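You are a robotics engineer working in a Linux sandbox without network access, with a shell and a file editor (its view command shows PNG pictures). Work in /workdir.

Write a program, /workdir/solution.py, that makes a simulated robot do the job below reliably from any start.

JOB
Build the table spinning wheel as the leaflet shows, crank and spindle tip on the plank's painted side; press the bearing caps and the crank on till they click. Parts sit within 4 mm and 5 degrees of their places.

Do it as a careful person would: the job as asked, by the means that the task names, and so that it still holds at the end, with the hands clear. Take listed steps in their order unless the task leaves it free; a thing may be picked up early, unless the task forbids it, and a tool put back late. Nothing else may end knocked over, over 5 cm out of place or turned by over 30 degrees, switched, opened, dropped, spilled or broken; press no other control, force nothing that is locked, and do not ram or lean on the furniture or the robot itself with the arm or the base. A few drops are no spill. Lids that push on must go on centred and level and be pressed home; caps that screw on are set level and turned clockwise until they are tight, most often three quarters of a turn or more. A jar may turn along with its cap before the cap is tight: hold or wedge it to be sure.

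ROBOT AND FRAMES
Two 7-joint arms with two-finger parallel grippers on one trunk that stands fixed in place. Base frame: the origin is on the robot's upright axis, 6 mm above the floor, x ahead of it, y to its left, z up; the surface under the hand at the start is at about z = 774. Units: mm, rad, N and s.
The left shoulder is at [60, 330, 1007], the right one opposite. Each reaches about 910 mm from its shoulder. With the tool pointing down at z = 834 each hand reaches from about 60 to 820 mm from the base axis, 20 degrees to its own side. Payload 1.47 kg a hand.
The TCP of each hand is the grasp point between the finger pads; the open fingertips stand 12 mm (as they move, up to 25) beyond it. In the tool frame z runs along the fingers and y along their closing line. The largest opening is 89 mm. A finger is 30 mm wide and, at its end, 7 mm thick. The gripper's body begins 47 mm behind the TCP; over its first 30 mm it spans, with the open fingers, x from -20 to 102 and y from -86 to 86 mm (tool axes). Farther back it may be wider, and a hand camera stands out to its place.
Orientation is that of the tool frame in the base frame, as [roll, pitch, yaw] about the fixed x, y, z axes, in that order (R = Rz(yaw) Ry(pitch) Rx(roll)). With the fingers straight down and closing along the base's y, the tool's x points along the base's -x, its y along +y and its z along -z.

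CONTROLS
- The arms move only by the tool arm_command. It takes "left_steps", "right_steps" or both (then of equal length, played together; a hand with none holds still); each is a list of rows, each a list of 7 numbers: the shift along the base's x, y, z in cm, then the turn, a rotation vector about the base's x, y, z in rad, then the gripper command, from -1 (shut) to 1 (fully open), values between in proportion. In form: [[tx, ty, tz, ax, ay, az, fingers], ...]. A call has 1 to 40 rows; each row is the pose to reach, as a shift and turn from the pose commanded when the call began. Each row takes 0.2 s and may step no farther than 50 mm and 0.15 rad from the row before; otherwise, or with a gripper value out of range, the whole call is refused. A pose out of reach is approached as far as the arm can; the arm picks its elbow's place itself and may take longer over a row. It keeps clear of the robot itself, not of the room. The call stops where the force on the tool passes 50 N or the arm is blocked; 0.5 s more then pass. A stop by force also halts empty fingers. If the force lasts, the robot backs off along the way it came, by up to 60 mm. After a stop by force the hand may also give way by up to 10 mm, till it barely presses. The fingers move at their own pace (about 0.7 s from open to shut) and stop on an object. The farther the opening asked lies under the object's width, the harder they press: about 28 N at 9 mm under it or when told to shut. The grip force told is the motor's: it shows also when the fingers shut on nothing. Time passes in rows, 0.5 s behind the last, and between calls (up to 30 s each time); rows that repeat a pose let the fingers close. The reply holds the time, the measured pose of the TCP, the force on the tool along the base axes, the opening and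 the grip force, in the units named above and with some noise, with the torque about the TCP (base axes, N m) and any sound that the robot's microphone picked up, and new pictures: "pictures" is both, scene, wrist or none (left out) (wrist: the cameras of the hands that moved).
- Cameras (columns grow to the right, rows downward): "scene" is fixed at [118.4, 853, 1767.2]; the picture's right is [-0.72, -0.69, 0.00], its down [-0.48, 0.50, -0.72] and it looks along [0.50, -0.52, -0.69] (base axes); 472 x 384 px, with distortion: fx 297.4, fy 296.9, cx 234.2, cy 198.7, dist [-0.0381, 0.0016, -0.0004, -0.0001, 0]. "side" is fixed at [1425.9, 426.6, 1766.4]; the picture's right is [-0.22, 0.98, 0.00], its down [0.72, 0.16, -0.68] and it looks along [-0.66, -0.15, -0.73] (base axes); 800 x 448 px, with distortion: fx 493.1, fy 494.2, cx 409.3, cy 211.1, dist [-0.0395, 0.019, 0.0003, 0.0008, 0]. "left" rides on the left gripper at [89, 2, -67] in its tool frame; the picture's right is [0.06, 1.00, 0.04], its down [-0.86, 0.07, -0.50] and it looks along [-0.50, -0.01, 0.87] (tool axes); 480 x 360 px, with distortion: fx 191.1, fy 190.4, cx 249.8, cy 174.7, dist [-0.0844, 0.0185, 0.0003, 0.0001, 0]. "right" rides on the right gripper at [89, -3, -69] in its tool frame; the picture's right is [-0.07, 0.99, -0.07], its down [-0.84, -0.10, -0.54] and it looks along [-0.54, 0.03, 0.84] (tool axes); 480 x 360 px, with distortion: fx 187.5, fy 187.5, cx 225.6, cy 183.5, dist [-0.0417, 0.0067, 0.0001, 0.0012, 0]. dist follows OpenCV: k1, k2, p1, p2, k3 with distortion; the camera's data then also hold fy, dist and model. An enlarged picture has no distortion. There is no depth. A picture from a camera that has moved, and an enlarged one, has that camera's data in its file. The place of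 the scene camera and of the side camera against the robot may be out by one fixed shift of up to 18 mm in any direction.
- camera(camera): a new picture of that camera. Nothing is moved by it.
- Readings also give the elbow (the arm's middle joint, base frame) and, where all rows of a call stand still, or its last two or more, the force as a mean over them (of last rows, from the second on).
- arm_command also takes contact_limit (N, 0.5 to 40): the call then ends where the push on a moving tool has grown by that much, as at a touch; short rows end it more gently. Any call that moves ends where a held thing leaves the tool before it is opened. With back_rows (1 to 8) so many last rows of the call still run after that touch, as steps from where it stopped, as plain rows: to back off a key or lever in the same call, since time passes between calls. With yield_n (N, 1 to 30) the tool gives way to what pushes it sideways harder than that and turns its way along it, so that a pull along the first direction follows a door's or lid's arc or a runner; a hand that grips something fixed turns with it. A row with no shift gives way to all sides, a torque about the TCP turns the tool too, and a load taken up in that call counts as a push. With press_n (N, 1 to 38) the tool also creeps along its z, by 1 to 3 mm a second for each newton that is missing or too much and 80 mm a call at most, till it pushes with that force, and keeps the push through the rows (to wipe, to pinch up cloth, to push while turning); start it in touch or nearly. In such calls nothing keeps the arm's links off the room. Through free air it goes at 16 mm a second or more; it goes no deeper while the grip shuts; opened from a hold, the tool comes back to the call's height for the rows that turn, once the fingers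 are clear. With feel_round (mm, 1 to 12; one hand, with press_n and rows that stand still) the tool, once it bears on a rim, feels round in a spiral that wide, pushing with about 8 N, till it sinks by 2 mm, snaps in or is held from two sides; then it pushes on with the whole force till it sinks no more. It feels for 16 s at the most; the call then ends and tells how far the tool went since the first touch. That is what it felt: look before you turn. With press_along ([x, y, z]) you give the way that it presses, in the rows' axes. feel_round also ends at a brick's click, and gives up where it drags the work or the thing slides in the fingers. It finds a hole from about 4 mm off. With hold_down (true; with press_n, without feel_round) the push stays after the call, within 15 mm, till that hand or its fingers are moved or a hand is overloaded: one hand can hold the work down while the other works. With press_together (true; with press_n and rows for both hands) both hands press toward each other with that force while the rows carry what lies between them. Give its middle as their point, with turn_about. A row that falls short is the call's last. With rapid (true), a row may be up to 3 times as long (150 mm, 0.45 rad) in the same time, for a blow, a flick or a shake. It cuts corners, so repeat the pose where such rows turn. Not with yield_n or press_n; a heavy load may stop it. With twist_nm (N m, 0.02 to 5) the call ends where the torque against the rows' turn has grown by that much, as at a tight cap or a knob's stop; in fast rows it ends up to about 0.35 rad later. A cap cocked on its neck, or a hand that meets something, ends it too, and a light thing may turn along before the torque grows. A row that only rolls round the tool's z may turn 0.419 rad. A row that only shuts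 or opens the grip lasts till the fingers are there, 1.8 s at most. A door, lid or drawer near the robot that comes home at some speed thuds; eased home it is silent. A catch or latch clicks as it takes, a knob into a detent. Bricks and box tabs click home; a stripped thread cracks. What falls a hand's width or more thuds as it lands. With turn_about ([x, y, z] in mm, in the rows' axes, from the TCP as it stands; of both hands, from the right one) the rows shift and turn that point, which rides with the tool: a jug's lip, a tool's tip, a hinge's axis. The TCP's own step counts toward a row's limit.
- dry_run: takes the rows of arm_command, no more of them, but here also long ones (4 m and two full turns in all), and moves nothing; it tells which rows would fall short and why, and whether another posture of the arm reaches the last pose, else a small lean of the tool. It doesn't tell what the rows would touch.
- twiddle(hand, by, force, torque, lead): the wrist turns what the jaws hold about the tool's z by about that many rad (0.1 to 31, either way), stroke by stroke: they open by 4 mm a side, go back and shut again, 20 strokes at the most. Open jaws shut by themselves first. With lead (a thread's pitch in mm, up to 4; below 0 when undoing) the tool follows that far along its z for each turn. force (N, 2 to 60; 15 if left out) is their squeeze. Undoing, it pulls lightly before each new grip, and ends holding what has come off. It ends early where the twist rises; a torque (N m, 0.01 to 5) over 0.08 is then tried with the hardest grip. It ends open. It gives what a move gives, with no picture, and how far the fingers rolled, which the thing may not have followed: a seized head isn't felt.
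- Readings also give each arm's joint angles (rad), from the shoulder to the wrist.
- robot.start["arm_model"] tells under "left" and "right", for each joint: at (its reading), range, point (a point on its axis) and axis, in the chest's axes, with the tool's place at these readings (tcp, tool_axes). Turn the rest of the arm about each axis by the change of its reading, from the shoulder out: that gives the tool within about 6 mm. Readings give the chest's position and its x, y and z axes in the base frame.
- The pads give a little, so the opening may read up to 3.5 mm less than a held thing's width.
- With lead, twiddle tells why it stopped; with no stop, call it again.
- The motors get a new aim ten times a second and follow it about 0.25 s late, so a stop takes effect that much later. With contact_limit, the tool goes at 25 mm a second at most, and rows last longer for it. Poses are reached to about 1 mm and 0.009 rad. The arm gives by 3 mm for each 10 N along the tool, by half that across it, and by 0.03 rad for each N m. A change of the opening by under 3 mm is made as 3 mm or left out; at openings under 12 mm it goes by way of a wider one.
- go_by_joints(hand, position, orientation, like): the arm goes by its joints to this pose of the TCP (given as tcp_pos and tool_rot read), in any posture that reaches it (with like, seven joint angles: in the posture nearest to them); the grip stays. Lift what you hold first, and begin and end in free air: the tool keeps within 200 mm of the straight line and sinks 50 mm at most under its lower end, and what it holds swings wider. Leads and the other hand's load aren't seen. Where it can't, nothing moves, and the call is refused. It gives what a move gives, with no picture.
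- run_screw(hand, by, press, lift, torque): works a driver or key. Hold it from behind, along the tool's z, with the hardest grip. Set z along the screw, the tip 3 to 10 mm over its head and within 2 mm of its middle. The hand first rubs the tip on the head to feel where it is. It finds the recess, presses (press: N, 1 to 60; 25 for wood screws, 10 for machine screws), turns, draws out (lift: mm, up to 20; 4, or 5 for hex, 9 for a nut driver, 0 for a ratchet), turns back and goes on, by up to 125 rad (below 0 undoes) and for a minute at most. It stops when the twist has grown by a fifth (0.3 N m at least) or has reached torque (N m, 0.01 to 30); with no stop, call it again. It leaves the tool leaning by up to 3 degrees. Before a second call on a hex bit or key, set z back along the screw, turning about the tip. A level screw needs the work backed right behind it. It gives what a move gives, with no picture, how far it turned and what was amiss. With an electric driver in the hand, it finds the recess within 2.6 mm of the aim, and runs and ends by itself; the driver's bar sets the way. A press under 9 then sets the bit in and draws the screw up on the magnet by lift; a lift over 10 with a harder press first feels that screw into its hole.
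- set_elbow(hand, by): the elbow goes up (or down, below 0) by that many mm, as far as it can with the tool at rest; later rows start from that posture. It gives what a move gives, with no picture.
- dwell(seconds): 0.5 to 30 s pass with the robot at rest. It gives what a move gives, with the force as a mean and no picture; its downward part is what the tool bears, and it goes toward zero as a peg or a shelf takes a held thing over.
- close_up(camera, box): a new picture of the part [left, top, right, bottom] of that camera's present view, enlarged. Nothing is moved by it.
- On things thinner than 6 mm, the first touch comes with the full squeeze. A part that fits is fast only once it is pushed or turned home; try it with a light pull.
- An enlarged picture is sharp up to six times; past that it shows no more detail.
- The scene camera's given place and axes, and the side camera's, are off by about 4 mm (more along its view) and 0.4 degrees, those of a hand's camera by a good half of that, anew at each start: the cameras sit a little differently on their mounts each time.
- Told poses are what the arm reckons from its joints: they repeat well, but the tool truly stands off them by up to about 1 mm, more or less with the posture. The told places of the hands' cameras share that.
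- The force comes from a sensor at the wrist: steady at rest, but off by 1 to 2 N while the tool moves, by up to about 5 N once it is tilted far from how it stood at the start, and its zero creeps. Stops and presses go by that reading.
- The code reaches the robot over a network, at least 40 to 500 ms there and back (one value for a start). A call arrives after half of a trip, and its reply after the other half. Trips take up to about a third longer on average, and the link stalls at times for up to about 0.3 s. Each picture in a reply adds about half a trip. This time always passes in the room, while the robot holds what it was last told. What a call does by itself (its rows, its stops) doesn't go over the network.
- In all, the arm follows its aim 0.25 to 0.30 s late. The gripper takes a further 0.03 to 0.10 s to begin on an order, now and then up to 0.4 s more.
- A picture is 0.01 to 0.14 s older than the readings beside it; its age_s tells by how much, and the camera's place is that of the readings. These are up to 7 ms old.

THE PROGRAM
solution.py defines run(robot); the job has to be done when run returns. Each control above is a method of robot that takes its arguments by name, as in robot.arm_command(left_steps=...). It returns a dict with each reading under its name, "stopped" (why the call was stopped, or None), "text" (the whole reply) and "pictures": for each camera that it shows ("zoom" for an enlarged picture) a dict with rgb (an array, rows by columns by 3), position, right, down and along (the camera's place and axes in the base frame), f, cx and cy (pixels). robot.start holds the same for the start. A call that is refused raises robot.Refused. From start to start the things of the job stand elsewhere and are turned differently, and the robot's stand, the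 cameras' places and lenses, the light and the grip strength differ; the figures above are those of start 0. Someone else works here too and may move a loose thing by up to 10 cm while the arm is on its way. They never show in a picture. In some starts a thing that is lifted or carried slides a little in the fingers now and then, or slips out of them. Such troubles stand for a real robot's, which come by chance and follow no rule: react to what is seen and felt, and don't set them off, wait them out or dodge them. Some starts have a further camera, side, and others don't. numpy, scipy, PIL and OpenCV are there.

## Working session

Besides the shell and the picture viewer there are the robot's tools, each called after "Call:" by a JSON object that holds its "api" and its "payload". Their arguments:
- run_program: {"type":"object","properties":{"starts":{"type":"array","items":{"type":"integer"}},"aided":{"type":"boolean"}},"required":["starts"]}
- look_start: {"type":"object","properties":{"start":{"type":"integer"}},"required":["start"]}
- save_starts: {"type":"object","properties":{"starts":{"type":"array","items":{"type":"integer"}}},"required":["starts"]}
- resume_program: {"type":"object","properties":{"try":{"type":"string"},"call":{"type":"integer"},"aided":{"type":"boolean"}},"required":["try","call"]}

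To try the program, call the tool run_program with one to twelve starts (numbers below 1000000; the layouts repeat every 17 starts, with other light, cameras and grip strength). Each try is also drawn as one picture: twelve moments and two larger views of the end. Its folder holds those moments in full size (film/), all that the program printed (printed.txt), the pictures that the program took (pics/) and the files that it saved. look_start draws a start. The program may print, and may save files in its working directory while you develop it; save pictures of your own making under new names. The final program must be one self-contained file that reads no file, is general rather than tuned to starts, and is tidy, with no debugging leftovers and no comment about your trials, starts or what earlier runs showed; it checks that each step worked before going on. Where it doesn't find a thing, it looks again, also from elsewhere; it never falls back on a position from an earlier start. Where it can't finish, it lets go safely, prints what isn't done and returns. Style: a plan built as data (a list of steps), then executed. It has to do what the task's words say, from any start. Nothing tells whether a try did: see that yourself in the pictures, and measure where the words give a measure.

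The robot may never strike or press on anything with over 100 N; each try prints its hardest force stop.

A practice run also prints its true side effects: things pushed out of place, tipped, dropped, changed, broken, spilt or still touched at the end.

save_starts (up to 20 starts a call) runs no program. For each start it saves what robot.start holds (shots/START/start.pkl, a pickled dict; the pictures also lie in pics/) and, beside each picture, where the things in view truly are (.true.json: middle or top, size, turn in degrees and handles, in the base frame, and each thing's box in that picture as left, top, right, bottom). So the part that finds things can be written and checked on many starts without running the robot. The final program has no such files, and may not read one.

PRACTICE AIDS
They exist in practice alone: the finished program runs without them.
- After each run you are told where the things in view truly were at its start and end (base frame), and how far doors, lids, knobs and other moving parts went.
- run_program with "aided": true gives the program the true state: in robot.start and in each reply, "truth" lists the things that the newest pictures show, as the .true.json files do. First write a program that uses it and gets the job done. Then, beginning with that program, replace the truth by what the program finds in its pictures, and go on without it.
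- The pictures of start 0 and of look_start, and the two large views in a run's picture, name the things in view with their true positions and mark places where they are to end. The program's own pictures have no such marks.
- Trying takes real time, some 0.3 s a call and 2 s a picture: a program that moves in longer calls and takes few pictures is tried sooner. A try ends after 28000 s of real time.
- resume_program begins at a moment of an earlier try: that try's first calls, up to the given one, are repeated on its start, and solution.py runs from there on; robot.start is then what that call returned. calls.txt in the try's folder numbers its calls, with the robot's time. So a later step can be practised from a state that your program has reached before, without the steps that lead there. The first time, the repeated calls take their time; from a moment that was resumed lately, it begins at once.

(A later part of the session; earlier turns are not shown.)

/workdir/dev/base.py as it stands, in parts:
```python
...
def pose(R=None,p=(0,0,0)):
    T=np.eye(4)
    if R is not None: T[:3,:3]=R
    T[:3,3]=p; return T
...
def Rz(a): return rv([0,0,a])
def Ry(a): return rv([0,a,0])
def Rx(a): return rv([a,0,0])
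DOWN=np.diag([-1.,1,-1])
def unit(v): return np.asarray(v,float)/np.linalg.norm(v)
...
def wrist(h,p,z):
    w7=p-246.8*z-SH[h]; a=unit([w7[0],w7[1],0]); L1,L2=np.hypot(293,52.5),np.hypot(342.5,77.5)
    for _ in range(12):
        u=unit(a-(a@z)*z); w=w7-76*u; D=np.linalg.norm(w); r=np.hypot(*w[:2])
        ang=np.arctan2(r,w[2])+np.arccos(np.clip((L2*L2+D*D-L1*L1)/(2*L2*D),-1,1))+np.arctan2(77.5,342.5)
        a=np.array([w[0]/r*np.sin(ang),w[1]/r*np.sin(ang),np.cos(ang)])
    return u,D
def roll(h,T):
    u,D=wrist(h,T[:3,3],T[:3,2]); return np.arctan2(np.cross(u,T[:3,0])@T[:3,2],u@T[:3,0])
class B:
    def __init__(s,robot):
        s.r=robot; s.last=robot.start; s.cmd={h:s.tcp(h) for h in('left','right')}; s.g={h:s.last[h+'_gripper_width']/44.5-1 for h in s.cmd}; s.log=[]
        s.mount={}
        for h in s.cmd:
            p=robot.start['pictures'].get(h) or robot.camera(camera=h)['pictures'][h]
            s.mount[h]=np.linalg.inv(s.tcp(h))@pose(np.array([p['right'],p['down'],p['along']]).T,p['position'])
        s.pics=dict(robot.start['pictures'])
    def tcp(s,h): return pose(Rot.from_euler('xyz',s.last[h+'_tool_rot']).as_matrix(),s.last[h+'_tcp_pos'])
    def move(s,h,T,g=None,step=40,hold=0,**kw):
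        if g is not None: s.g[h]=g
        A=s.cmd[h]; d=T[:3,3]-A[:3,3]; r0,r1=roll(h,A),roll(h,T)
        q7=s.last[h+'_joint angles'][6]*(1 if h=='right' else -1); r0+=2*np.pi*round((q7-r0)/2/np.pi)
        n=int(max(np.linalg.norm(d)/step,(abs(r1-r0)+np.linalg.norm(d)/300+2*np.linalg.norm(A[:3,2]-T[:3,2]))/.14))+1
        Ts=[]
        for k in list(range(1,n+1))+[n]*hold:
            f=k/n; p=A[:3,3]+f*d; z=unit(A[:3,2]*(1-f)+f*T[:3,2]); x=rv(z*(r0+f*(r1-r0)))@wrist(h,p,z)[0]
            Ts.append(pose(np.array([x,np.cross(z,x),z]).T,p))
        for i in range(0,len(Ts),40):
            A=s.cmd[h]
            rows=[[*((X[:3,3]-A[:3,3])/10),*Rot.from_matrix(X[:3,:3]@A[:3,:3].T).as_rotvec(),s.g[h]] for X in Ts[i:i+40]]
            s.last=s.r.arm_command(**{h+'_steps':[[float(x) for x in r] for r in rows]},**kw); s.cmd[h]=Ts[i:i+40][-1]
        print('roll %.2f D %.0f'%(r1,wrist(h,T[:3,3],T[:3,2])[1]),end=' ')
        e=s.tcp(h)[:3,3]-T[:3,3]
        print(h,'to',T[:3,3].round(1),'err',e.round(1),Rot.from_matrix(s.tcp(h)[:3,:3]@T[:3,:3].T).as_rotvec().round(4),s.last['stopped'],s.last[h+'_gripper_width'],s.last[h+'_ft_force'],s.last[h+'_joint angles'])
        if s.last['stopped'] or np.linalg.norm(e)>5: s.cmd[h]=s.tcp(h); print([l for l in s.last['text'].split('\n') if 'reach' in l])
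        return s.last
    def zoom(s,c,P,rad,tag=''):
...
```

View /workdir/tmp/a.png

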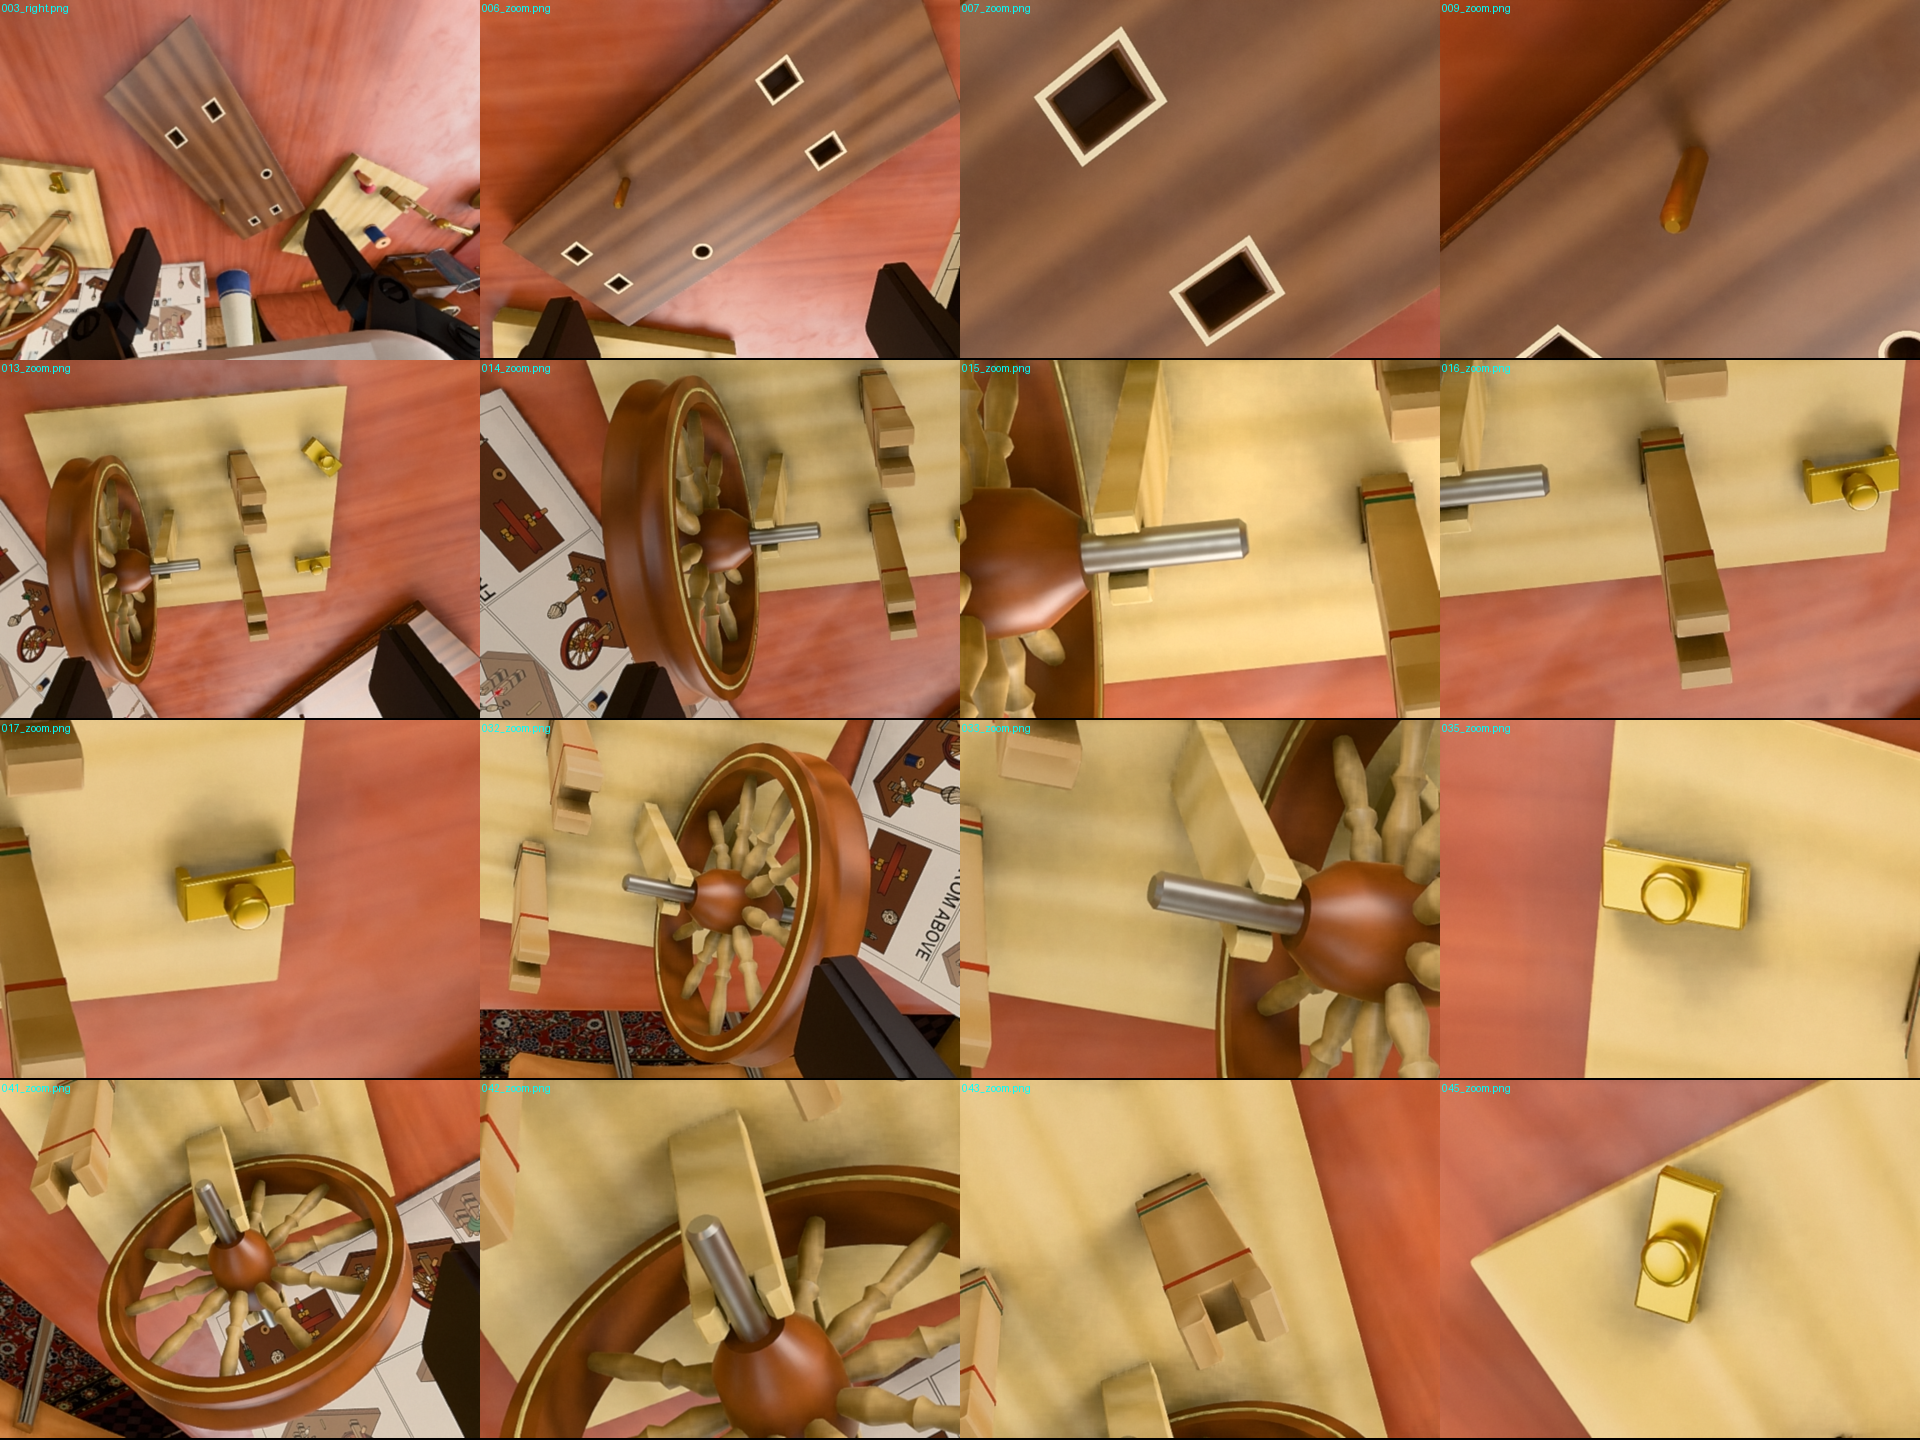

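View /workdir/tmp/b.png

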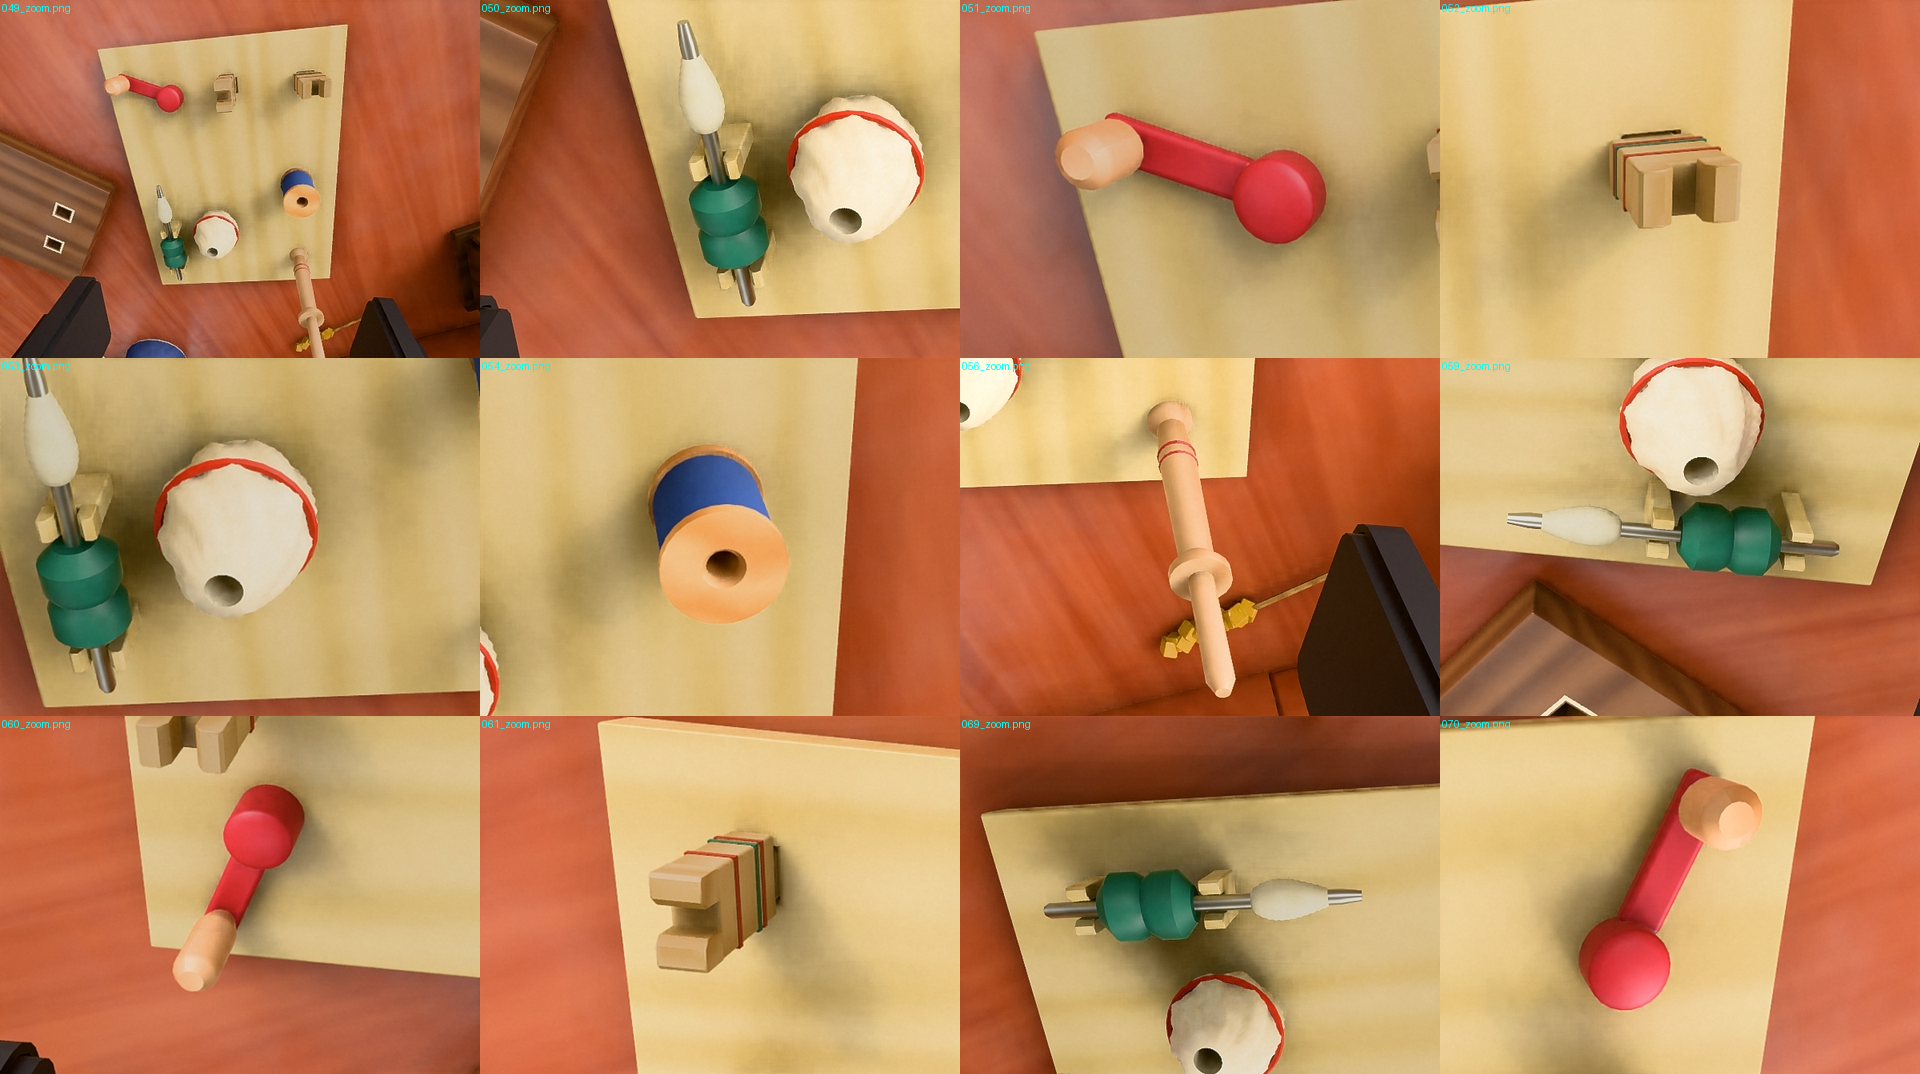

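View /workdir/tmp/c.png

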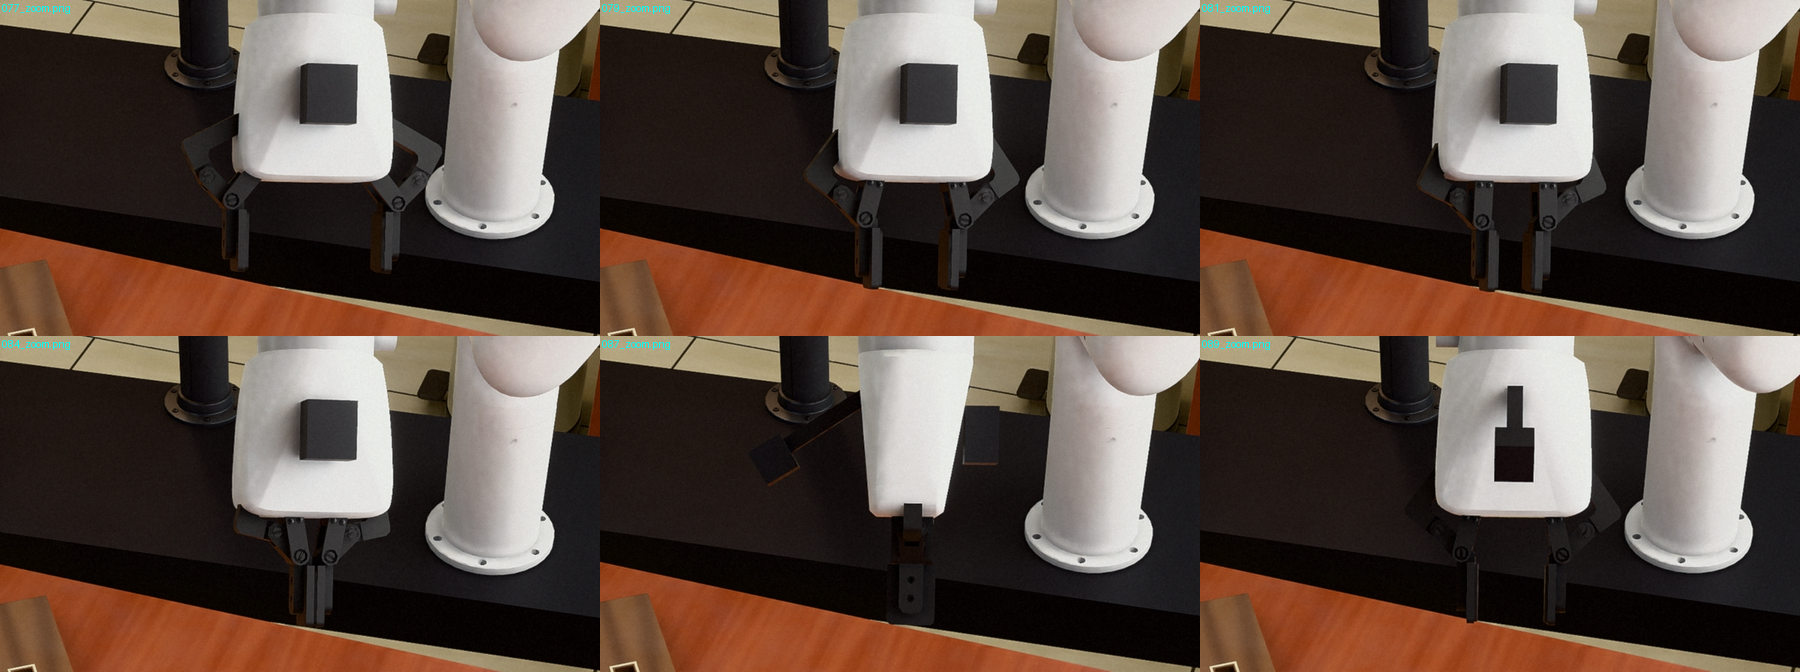

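```bash
cd /workdir
cat > dev/rect.py <<'EOF'
import pickle,numpy as np,cv2
def rect(pic,o,ex,ey,x0,x1,y0,y1,res=4,s=0.984,grid=10):
    ex=np.array(ex,float)*s;ey=np.array(ey,float)*s
    X,Y=np.meshgrid(np.arange(x0,x1,1/res),np.arange(y1,y0,-1/res))
    P=np.array(o)+X[...,None]*ex+Y[...,None]*ey-pic['position']
    z=P@pic['along'];u=P@pic['right']/z*pic['f']+pic['cx'];v=P@pic['down']/z*pic['f']+pic['cy']
    im=cv2.remap(pic['rgb'],(u-.5).astype('f4'),(v-.5).astype('f4'),cv2.INTER_CUBIC)
    ov=im.copy()
    for x in range(int(np.ceil(x0/grid))*grid,x1,grid):
        c=int((x-x0)*res);cv2.line(ov,(c,0),(c,9999),(0,0,255),1)
    for y in range(int(np.ceil(y0/grid))*grid,y1,grid):
        c=int((y1-y)*res);cv2.line(ov,(0,c),(9999,c),(0,0,255),1)
    im=cv2.addWeighted(im,.75,ov,.25,0)
    for x in range(int(np.ceil(x0/grid))*grid,x1,grid): cv2.putText(im,str(x),(int((x-x0)*res)-8,10),0,.33,(0,0,255))
    for y in range(int(np.ceil(y0/grid))*grid,y1,grid): cv2.putText(im,str(y),(0,int((y1-y)*res)+4),0,.33,(0,0,255))
    return im
def hcat(ims):
    h=max(i.shape[0] for i in ims);return np.hstack([np.pad(i,((0,h-i.shape[0]),(0,2),(0,0))) for i in ims])
def vcat(ims):
    w=max(i.shape[1] for i in ims);return np.vstack([np.pad(i,((0,2),(0,w-i.shape[1]),(0,0))) for i in ims])
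def save(im,f='tmp/a.png'): cv2.imwrite(f,im[...,::-1])
def ax(d): a=np.radians(d);return np.array([np.cos(a),np.sin(a),0]),np.array([-np.sin(a),np.cos(a),0])
EOF
cat > tmp/m.py <<'EOF'
import sys;sys.path.insert(0,'dev')
from rect import *
import json
L=pickle.load(open('runs/006_start0/log.pkl','rb'))['log']
g=lambda t:[l['pic'] for l in L if l['tag']==t]
def ld(f):
    p={k:np.array(v) for k,v in json.load(open(f+'.json')).items()};p['rgb']=cv2.imread(f+'.png')[...,::-1].copy();return p
Z=[0,0,1]
def side(p,o,*a,**k):
    d=np.array(o)-p['position'];return rect(p,o,np.cross(d,Z)/np.hypot(*d[:2]),Z,*a,**k)
sc2=ld('runs/002_start0/pics/002_zoom');sc3=ld('runs/002_start0/pics/003_zoom');sd=ld('runs/002_start0/pics/006_zoom');sd5=ld('runs/002_start0/pics/005_zoom')
r1=[rect(g('plank')[0],[512,-12.5,799.6],*ax(30),-200,200,-90,90,res=3,grid=20),rect(g('spindle')[2],[706,182,818],*ax(-26),-70,70,-25,25,res=5)]
x,y=ax(76)
r2=[rect(g('tall')[3],np.array([586,-333,779])+y*8,x,Z,-25,25,0,145,res=4),rect(sd5,np.array([586,-333,779])-y*8,x,Z,-25,25,0,145,res=4),side(sc3,[814,288,779],-25,25,0,175,res=4),side(sd,[814,288,779],-25,25,0,175,res=4),
 rect(g('wheel')[0],[667,-406,887],*ax(-15),-70,70,-30,30,res=4)]
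r2[-1]=vcat([r2[-1],hcat([side(sc3,[727,229,796],-30,30,-15,70),side(sc3,[727,327,796],-30,30,-15,70)])])
r2.append(vcat([rect(g('cap')[2],[514,-300,810],*ax(-10),-28,28,-20,20,res=6),rect(g('crank')[2],[576,254,803],*ax(41),-40,40,-30,30,res=5)]))
save(vcat([hcat(r1),hcat(r2)]))
EOF
python3 tmp/m.py
```

```text
(no output)
```

View /workdir/tmp/a.png

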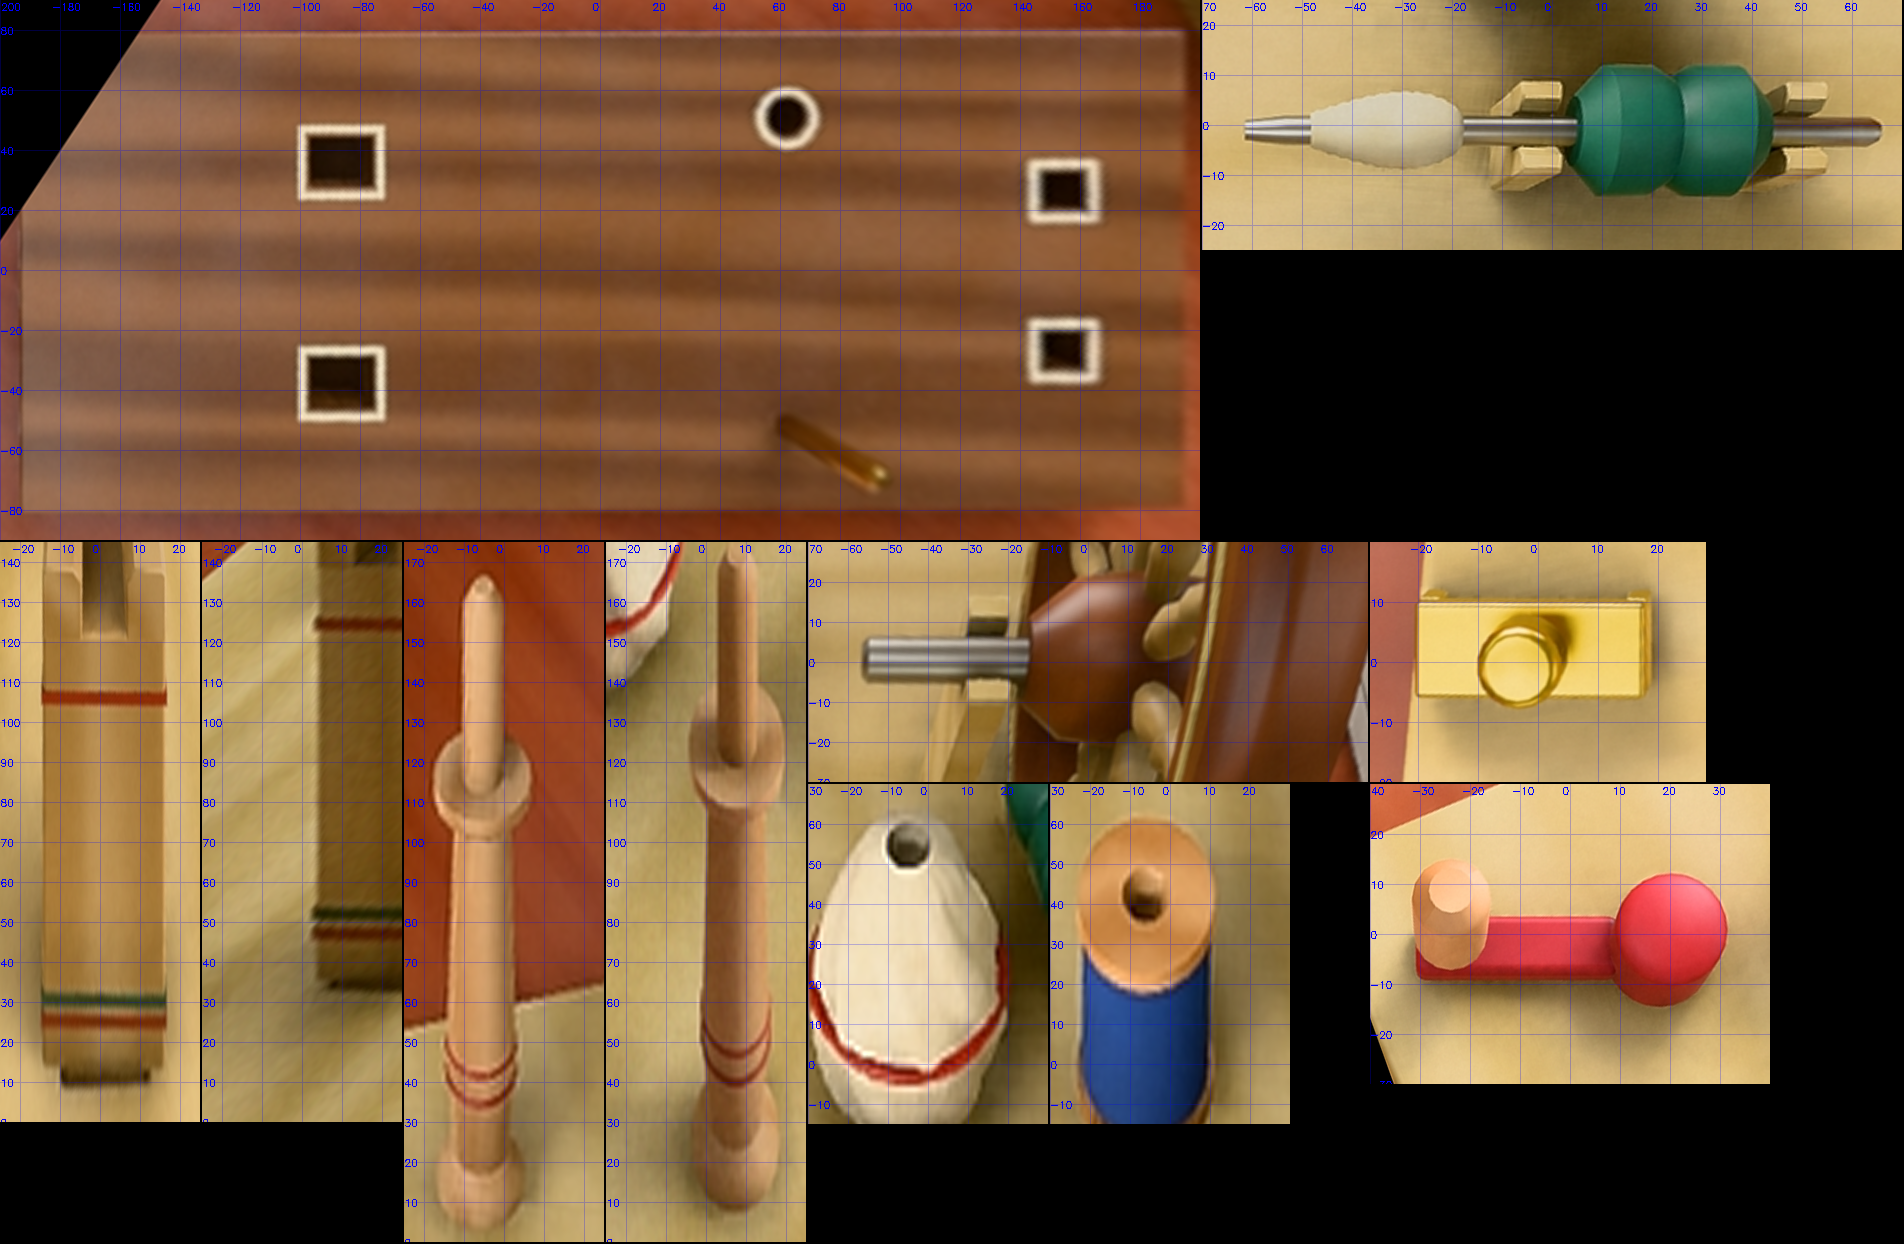

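```bash
cd /workdir; cat dev/base.py > solution.py; cat >> solution.py <<'EOF'
def tip(w): return 12+np.sqrt(55**2-(w/2-8.9)**2)-42.04
def run(robot):
    b=B(robot); T={}
    for t in robot.start['truth']: T.setdefault(t['name'],t)
    s=T['spinning wheel plank']['size'][0]/380
    G=lambda w:w/44.5-1
    pc=np.array(T['spinning wheel plank']['centre'])-[0,0,7]
    def view(h,P,R,dist,v=-.1):
        c=pose(R)@b.mount[h]; ray=unit(c[:3,:3]@[0,v,1])
        return b.move(h,pose(R,np.array(P)-ray*dist-c[:3,3]))
    def park(h): b.move(h,pose(Rz(np.pi)@DOWN,[330,420*(1 if h=='left' else -1),1080]))
    park('left');park('right')
    for h in('left','right'):
        sg=1 if h=='left' else -1
        for yaw,tilt in((-2.1,0),(0,0),(2.1,0),(0,.45),(2.4,-.3)):
            view(h,pc,Rz(np.pi-sg*.7+yaw)@DOWN@Ry(tilt),260)
            a=np.radians(T['spinning wheel plank']['yaw']);d=np.array([np.cos(a),np.sin(a),0])
            b.zoom(h,pc-82*d,62,'plank');b.zoom(h,pc+105*d,85,'plank')
            if tilt==0:b.zoom(h,pc,200,'plankall')
        park(h)
    for n,wd,depth,dy,off in [('tall post',16,22,0,0),('bearing cap',13,8,0,0),('spoked wheel',26,24,0,10),('short post',12,16,0,0),('red crank',14,14,90,23),('green spindle',26,19,90,23),('distaff',10,20,0,0),('dressed wool cone',45,40,0,0),('blue yarn bobbin',34,14,0,0)]:
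        t=T[n];c=np.array(t['centre']);h='left' if c[1]>0 else 'right';o='right' if h=='left' else 'left';sg=1 if h=='left' else -1
        a=np.radians(t['yaw']);c+=off*s*np.array([-np.sin(a),np.cos(a),0])*(-1 if 'crank' in n else 1)
        if n[:3] in('dis','dre','blu'): a=np.pi/2
        yaw=min([a+np.radians(dy)+k*np.pi for k in(0,1)],key=lambda y:abs(roll(h,pose(Rz(y)@DOWN,c))));R=Rz(yaw)@DOWN
        z=t['foot_top_z'][1]-depth+tip(wd*s);P=lambda z:pose(R,[c[0],c[1],z])
        park(o);b.move(h,P(1130),G(wd+14));b.move(h,P(z+70));b.zoom(h,c,max(t['size'])*.7,n+' pre')
        b.move(h,P(z),step=15);b.zoom(h,c,max(t['size'])*.7,n+' at');r=b.move(h,P(z),-1,hold=2);print('GRIP',n,r[h+'_gripper_width'],r[h+'_finger_force'])
        b.move(h,P(z+30),step=8);b.move(h,P(1130))
        cc=lambda:b.tcp(h)[:3,3]+[0,0,c[2]-z]
        b.zoom(h,cc(),max(t['size'])*.7,n+' held')
        for k,y in enumerate((np.pi,np.pi+sg*np.pi/2)):
            b.move(h,pose(Rz(y)@DOWN,[420,sg*130,1130]))
            if k==0: view(o,cc(),Rx(sg*.95)@Rz(sg*np.pi/2)@DOWN,230 if 'wheel' not in n else 270,0)
            b.zoom(o,cc(),max(t['size'])*(.6 if off<20 else .75),n+' side')
        park(o)
        b.move(h,P(1130));b.move(h,P(z+30));r=b.move(h,P(z-1),step=5,contact_limit=6)
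        if 'post' in n: print(r['text'])
        b.move(h,b.cmd[h],G(wd+14),hold=2);b.move(h,P(1130))
    b.save()
EOF
sed -i "s/,s.last\[h+'_joint angles'\])$/)/" solution.py
```

```text
(no output)
```

Call:
{"api": "run_program", "payload": {"starts": [2], "aided": true}}

```text
start 2: the program ran to its end; ended at 546 s after 229 calls; force stops 2, the hardest at 54 N; side effects: none; picture: runs/007_start2/film.png
truly, at the start (base frame, mm): spinning wheel plank middle [461.0, -7.0, 819.0], turned -2.0 degrees; tall post middle [607.0, -401.0, 858.0], turned -89.0 degrees; short post middle [704.0, 276.0, 830.0], turned -82.0 degrees; tall post middle [603.0, -306.0, 858.0], turned 90.0 degrees; short post middle [695.0, 342.0, 830.0], turned 8.0 degrees; spoked wheel middle [510.0, -358.0, 897.0], turned 92.0 degrees; green spindle middle [543.0, 397.0, 830.0], turned 98.0 degrees; distaff middle [515.0, 253.0, 871.0], turned 30.0 degrees; dressed wool cone middle [538.0, 309.0, 836.0], turned -93.0 degrees; blue yarn bobbin middle [639.0, 263.0, 831.0], turned -25.0 degrees; bearing cap middle [659.0, -398.0, 820.0], turned -81.0 degrees; bearing cap middle [673.0, -282.0, 820.0], turned -84.0 degrees; red crank middle [654.0, 405.0, 828.0], turned 7.0 degrees; spindle parts board middle [600.0, 333.0, 811.0], turned 98.0 degrees; wheel parts board middle [567.0, -355.0, 845.0], turned 92.0 degrees
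truly, at the end (base frame, mm): spinning wheel plank middle [461.0, -7.0, 819.0], turned -2.0 degrees; tall post middle [607.0, -402.0, 858.0], turned -88.0 degrees; short post middle [704.0, 276.0, 830.0], turned -82.0 degrees; tall post middle [603.0, -306.0, 858.0], turned 90.0 degrees; short post middle [695.0, 342.0, 830.0], turned 8.0 degrees; spoked wheel middle [509.0, -358.0, 897.0], turned 92.0 degrees; green spindle middle [543.0, 397.0, 830.0], turned 98.0 degrees; distaff middle [515.0, 253.0, 871.0], turned 30.0 degrees; dressed wool cone middle [539.0, 308.0, 836.0], turned -93.0 degrees; blue yarn bobbin middle [639.0, 264.0, 831.0], turned -25.0 degrees; bearing cap middle [659.0, -398.0, 820.0], turned -81.0 degrees; bearing cap middle [673.0, -282.0, 820.0], turned -84.0 degrees; red crank middle [654.0, 405.0, 828.0], turned 8.0 degrees; spindle parts board middle [600.0, 333.0, 811.0], turned 98.0 degrees; wheel parts board middle [567.0, -355.0, 845.0], turned 92.0 degrees; rock candy stick middle [812.0, 334.0, 796.0], turned -90.0 degrees
truly, parts that move: pepper mill crank turns from 0 (shut) to 360 (open) degrees: 0 at the start, 0 to 0 on the way, 0 at the end
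to [ 538.  309. 1130.] err [-0.3  0.1 -0.6] [-0.003   0.0036  0.0058] None 42.9 [-0.2, 0.6, 0.1]
roll 1.53 D 419 left to [538.  309.  877.5] err [0.1 0.4 0.6] [-0.004  -0.0006  0.0068] None 42.9 [0.2, 0.5, 0.0]
roll 1.53 D 412 left to [538.  309.  846.5] err [ 0.4 -0.2  0.6] [-0.004   0.0016  0.0048] None 42.9 [-1.9, 0.3, 2.7]
roll 1.53 D 412 left to [538.  309.  846.5] err [ 0.3 -0.2 -0.1] [-0.004   0.0016  0.0048] None 58.7 [-0.3, 0.7, 0.0]
roll 1.53 D 547 left to [ 538.  309. 1130.] err [-0.5  0.3 -0.8] [-0.004   0.0016  0.0048] None 58.7 [-0.3, 0.5, -0.4]
roll -0.32 D 382 right to [ 330. -420. 1080.] err [ 0.2  0.7 -0.6] [ 0.0086  0.007  -0.    ] None 40.0 [0.4, -0.6, 0.0]
roll 1.46 D 627 left to [ 639.  263. 1130.] err [ 0.   0.7 -0.6] [-0.004   0.0036  0.0048] None 47.5 [0.1, 0.9, -0.3]
roll 1.46 D 535 left to [639.  263.  932.5] err [-0.2 -0.4  0.5] [-0.004   0.0016  0.0048] None 48.0 [-0.4, 0.6, 0.8]
roll 1.46 D 517 left to [639.  263.  862.5] err [ 0.5  0.  -0.3] [-0.004   0.0016  0.0048] None 47.5 [-0.3, 0.5, 0.1]
roll 1.46 D 517 left to [639.  263.  862.5] err [ 0.4 -0.1  0. ] [-0.004   0.0016  0.0048] None 32.3 [-0.4, 0.7, 0.0]
GRIP blue yarn bobbin 32.3 27.7
roll 1.46 D 524 left to [639.  263.  892.5] err [0.  0.2 0.5] [-0.004   0.0016  0.0048] None 32.3 [-0.4, 0.8, -0.2]
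roll 1.46 D 627 left to [ 639.  263. 1130.] err [-0.4 -0.2 -0.2] [-0.004   0.0016  0.0048] None 32.3 [-0.5, 0.9, -0.3]
roll -0.51 D 500 left to [ 420.  130. 1130.] err [-0.8  0.  -0.2] [-0.0036 -0.002   0.004 ] None 32.3 [-0.6, 0.8, 0.0]
roll 1.59 D 426 right to [ 429.2    3.3 1144.7] err [-0.   1.1 -0.4] [-0.001  -0.0073 -0.0054] None 40.0 [-0.4, -0.6, 0.4]
roll -2.08 D 500 left to [ 420.  130. 1130.] err [0.  0.6 0.1] [-0.      0.0016  0.0022] None 32.3 [-0.6, 0.7, -0.6]
roll -0.32 D 382 right to [ 330. -420. 1080.] err [-0.9  0.7 -0.4] [ 0.0066  0.002  -0.002 ] None 40.0 [-0.1, -1.0, -0.1]
roll 1.46 D 627 left to [ 639.  263. 1130.] err [ 0.1 -0.2 -0.7] [-0.002   0.0004  0.0068] None 32.3 [-0.4, 0.5, -0.3]
roll 1.46 D 524 left to [639.  263.  892.5] err [-0.3  0.1 -0.7] [-0.002   0.0004  0.0088] None 32.3 [-0.6, 0.7, -0.6]
roll 1.46 D 517 left to [639.  263.  861.5] err [-0.2  0.6  0.9] [-0.      0.0004  0.0088] None 32.3 [-1.0, 1.6, 2.3]
roll 1.46 D 517 left to [639.  263.  861.5] err [-0.2  0.1 -0.5] [ 0.     -0.0006  0.0058] None 48.0 [-0.5, 0.3, -0.1]
roll 1.46 D 627 left to [ 639.  263. 1130.] err [-0.5 -0.2 -1.2] [-0.      0.0016  0.0038] None 48.0 [-0.1, 0.5, -0.5]
```

```bash
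cd /workdir; D=$(ls -d runs/*|tail -1); echo $D; grep -v "None" $D/printed.txt | grep -v "^left_\|^right_\|^chest\|^clock" | cut -c1-260 | head -40
cat > tmp/m.py <<EOF
import sys;sys.path.insert(0,'dev')
from rect import *
L=pickle.load(open('$D/log.pkl','rb'))['log']
I=[l['pic']['rgb'] for l in L if l['tag'].endswith('side')]
I=[cv2.resize(i,None,fx=.6,fy=.6,interpolation=cv2.INTER_AREA) for i in I+[l['pic']['rgb'] for l in L if l['tag'].endswith('held')]]
save(vcat([hcat(I[k:k+6]) for k in range(0,len(I),6)]))
EOF
python3 tmp/m.py
```

```text
runs/007_start2
GRIP tall post 15.2 28.1
right joints allow a turn about the tool's z of: [2.269, -4.363]
roll 1.30 D 534 right to [ 659.  -398.   848.9] err [ 9.1 -4.  39.5] [-0.0267  0.0278 -0.0006] stopped in row 5 (right hand): the force on the tool passed its limit at 54 N (the readings are from after the stop); the commanded pose is now the measured one 26.4
[]
roll 1.30 D 534 right to [ 659.  -398.   848.9] err [ 9.7 -7.5 38.8] [-0.0098 -0.0022  0.0017] stopped in row 4 (right hand): the force on the tool passed its limit at 51 N (the readings are from after the stop); the commanded pose is now the measured one 0.0 
[]
GRIP bearing cap 0.0 0.1
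[]
roll 1.30 D 534 right to [ 659.  -398.   847.9] err [ 3.5 -0.8 40.8] [-0.0113 -0.0054 -0.0003] stopped in row 3 (right hand): the force on the tool changed by as much as was asked; the commanded pose now lies on the row's line, as far along as the tool got 0.0
[]
GRIP spoked wheel 22.9 27.7
['left hand out of reach, approached as far as the arm can: row 16 (row 16: joint 1 at its end (1 is at the shoulder); short by 12.0 mm and 0.035 rad)']
GRIP short post 11.7 27.8
['left hand out of reach, approached as far as the arm can: row 5 (row 5: joint 1 at its end (1 is at the shoulder); short by 21.0 mm and 0.0 rad)']
['left hand out of reach, approached as far as the arm can: row 29 (row 29: the arm is stretched; short by 5.0 mm and 0.035 rad)']
left joints allow a turn about the tool's z of: [1.571, -4.887]
stops so far: 2, the hardest at 54 N
['left hand out of reach, approached as far as the arm can: row 6 (row 6: the arm is stretched; short by 23.0 mm and 0.0 rad)']
GRIP red crank 13.6 27.8
GRIP green spindle 24.4 28.2
GRIP distaff 9.7 27.6
GRIP dressed wool cone 42.9 27.9
GRIP blue yarn bobbin 32.3 27.7
```

View /workdir/tmp/a.png

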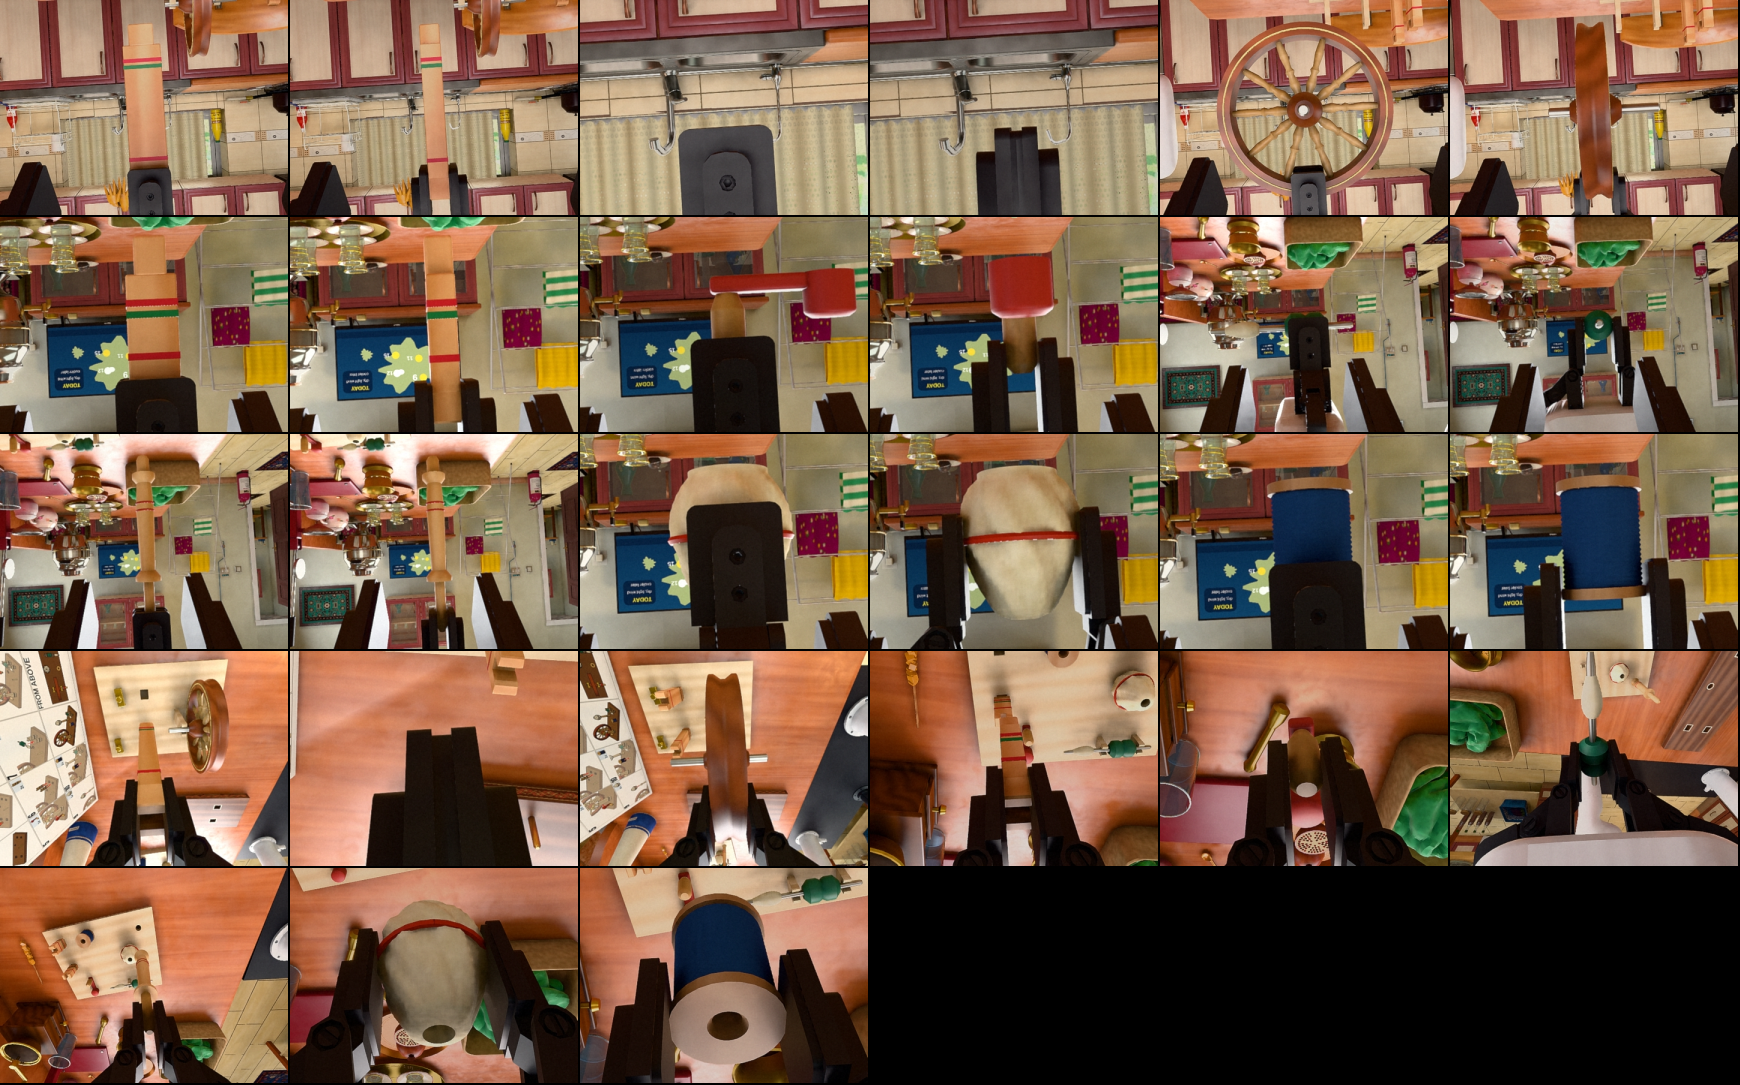

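```bash
cd /workdir
cat > tmp/m.py <<'EOF'
import sys;sys.path.insert(0,'dev')
from rect import *
L=pickle.load(open('runs/007_start2/log.pkl','rb'))['log']
Z=[0,0,1];s=.953
def sv(n,k,h,z0,*a,res=5):
    l=[l for l in L if n in l['tag'] and 'side' in l['tag']][k];p=l['pic'];o=l['tcp'][h][:3,3]-[0,0,z0]
    return rect(p,o,[1,0,0],Z,*a,res=res,s=s)
r1=[sv('tall',0,'right',135,-20,20,-5,145),sv('tall',1,'right',135,-15,15,-5,145),sv('distaff',1,'left',162,-18,18,-5,170),sv('wheel',1,'right',85,-72,72,-95,25),sv('wheel',0,'right',85,-20,95,-95,25)]
r2=[sv('short',0,'left',84,-16,16,-5,83),sv('short',1,'left',84,-13,13,-5,83),sv('crank',0,'left',49,-15,60,-5,45,res=6),sv('cone',1,'left',39,-40,40,-5,65,res=6),sv('bobbin',1,'left',54,-35,35,-5,70,res=6)]
save(vcat([hcat(r1),hcat(r2)]))
EOF
python3 tmp/m.py
```

```text
(no output)
```

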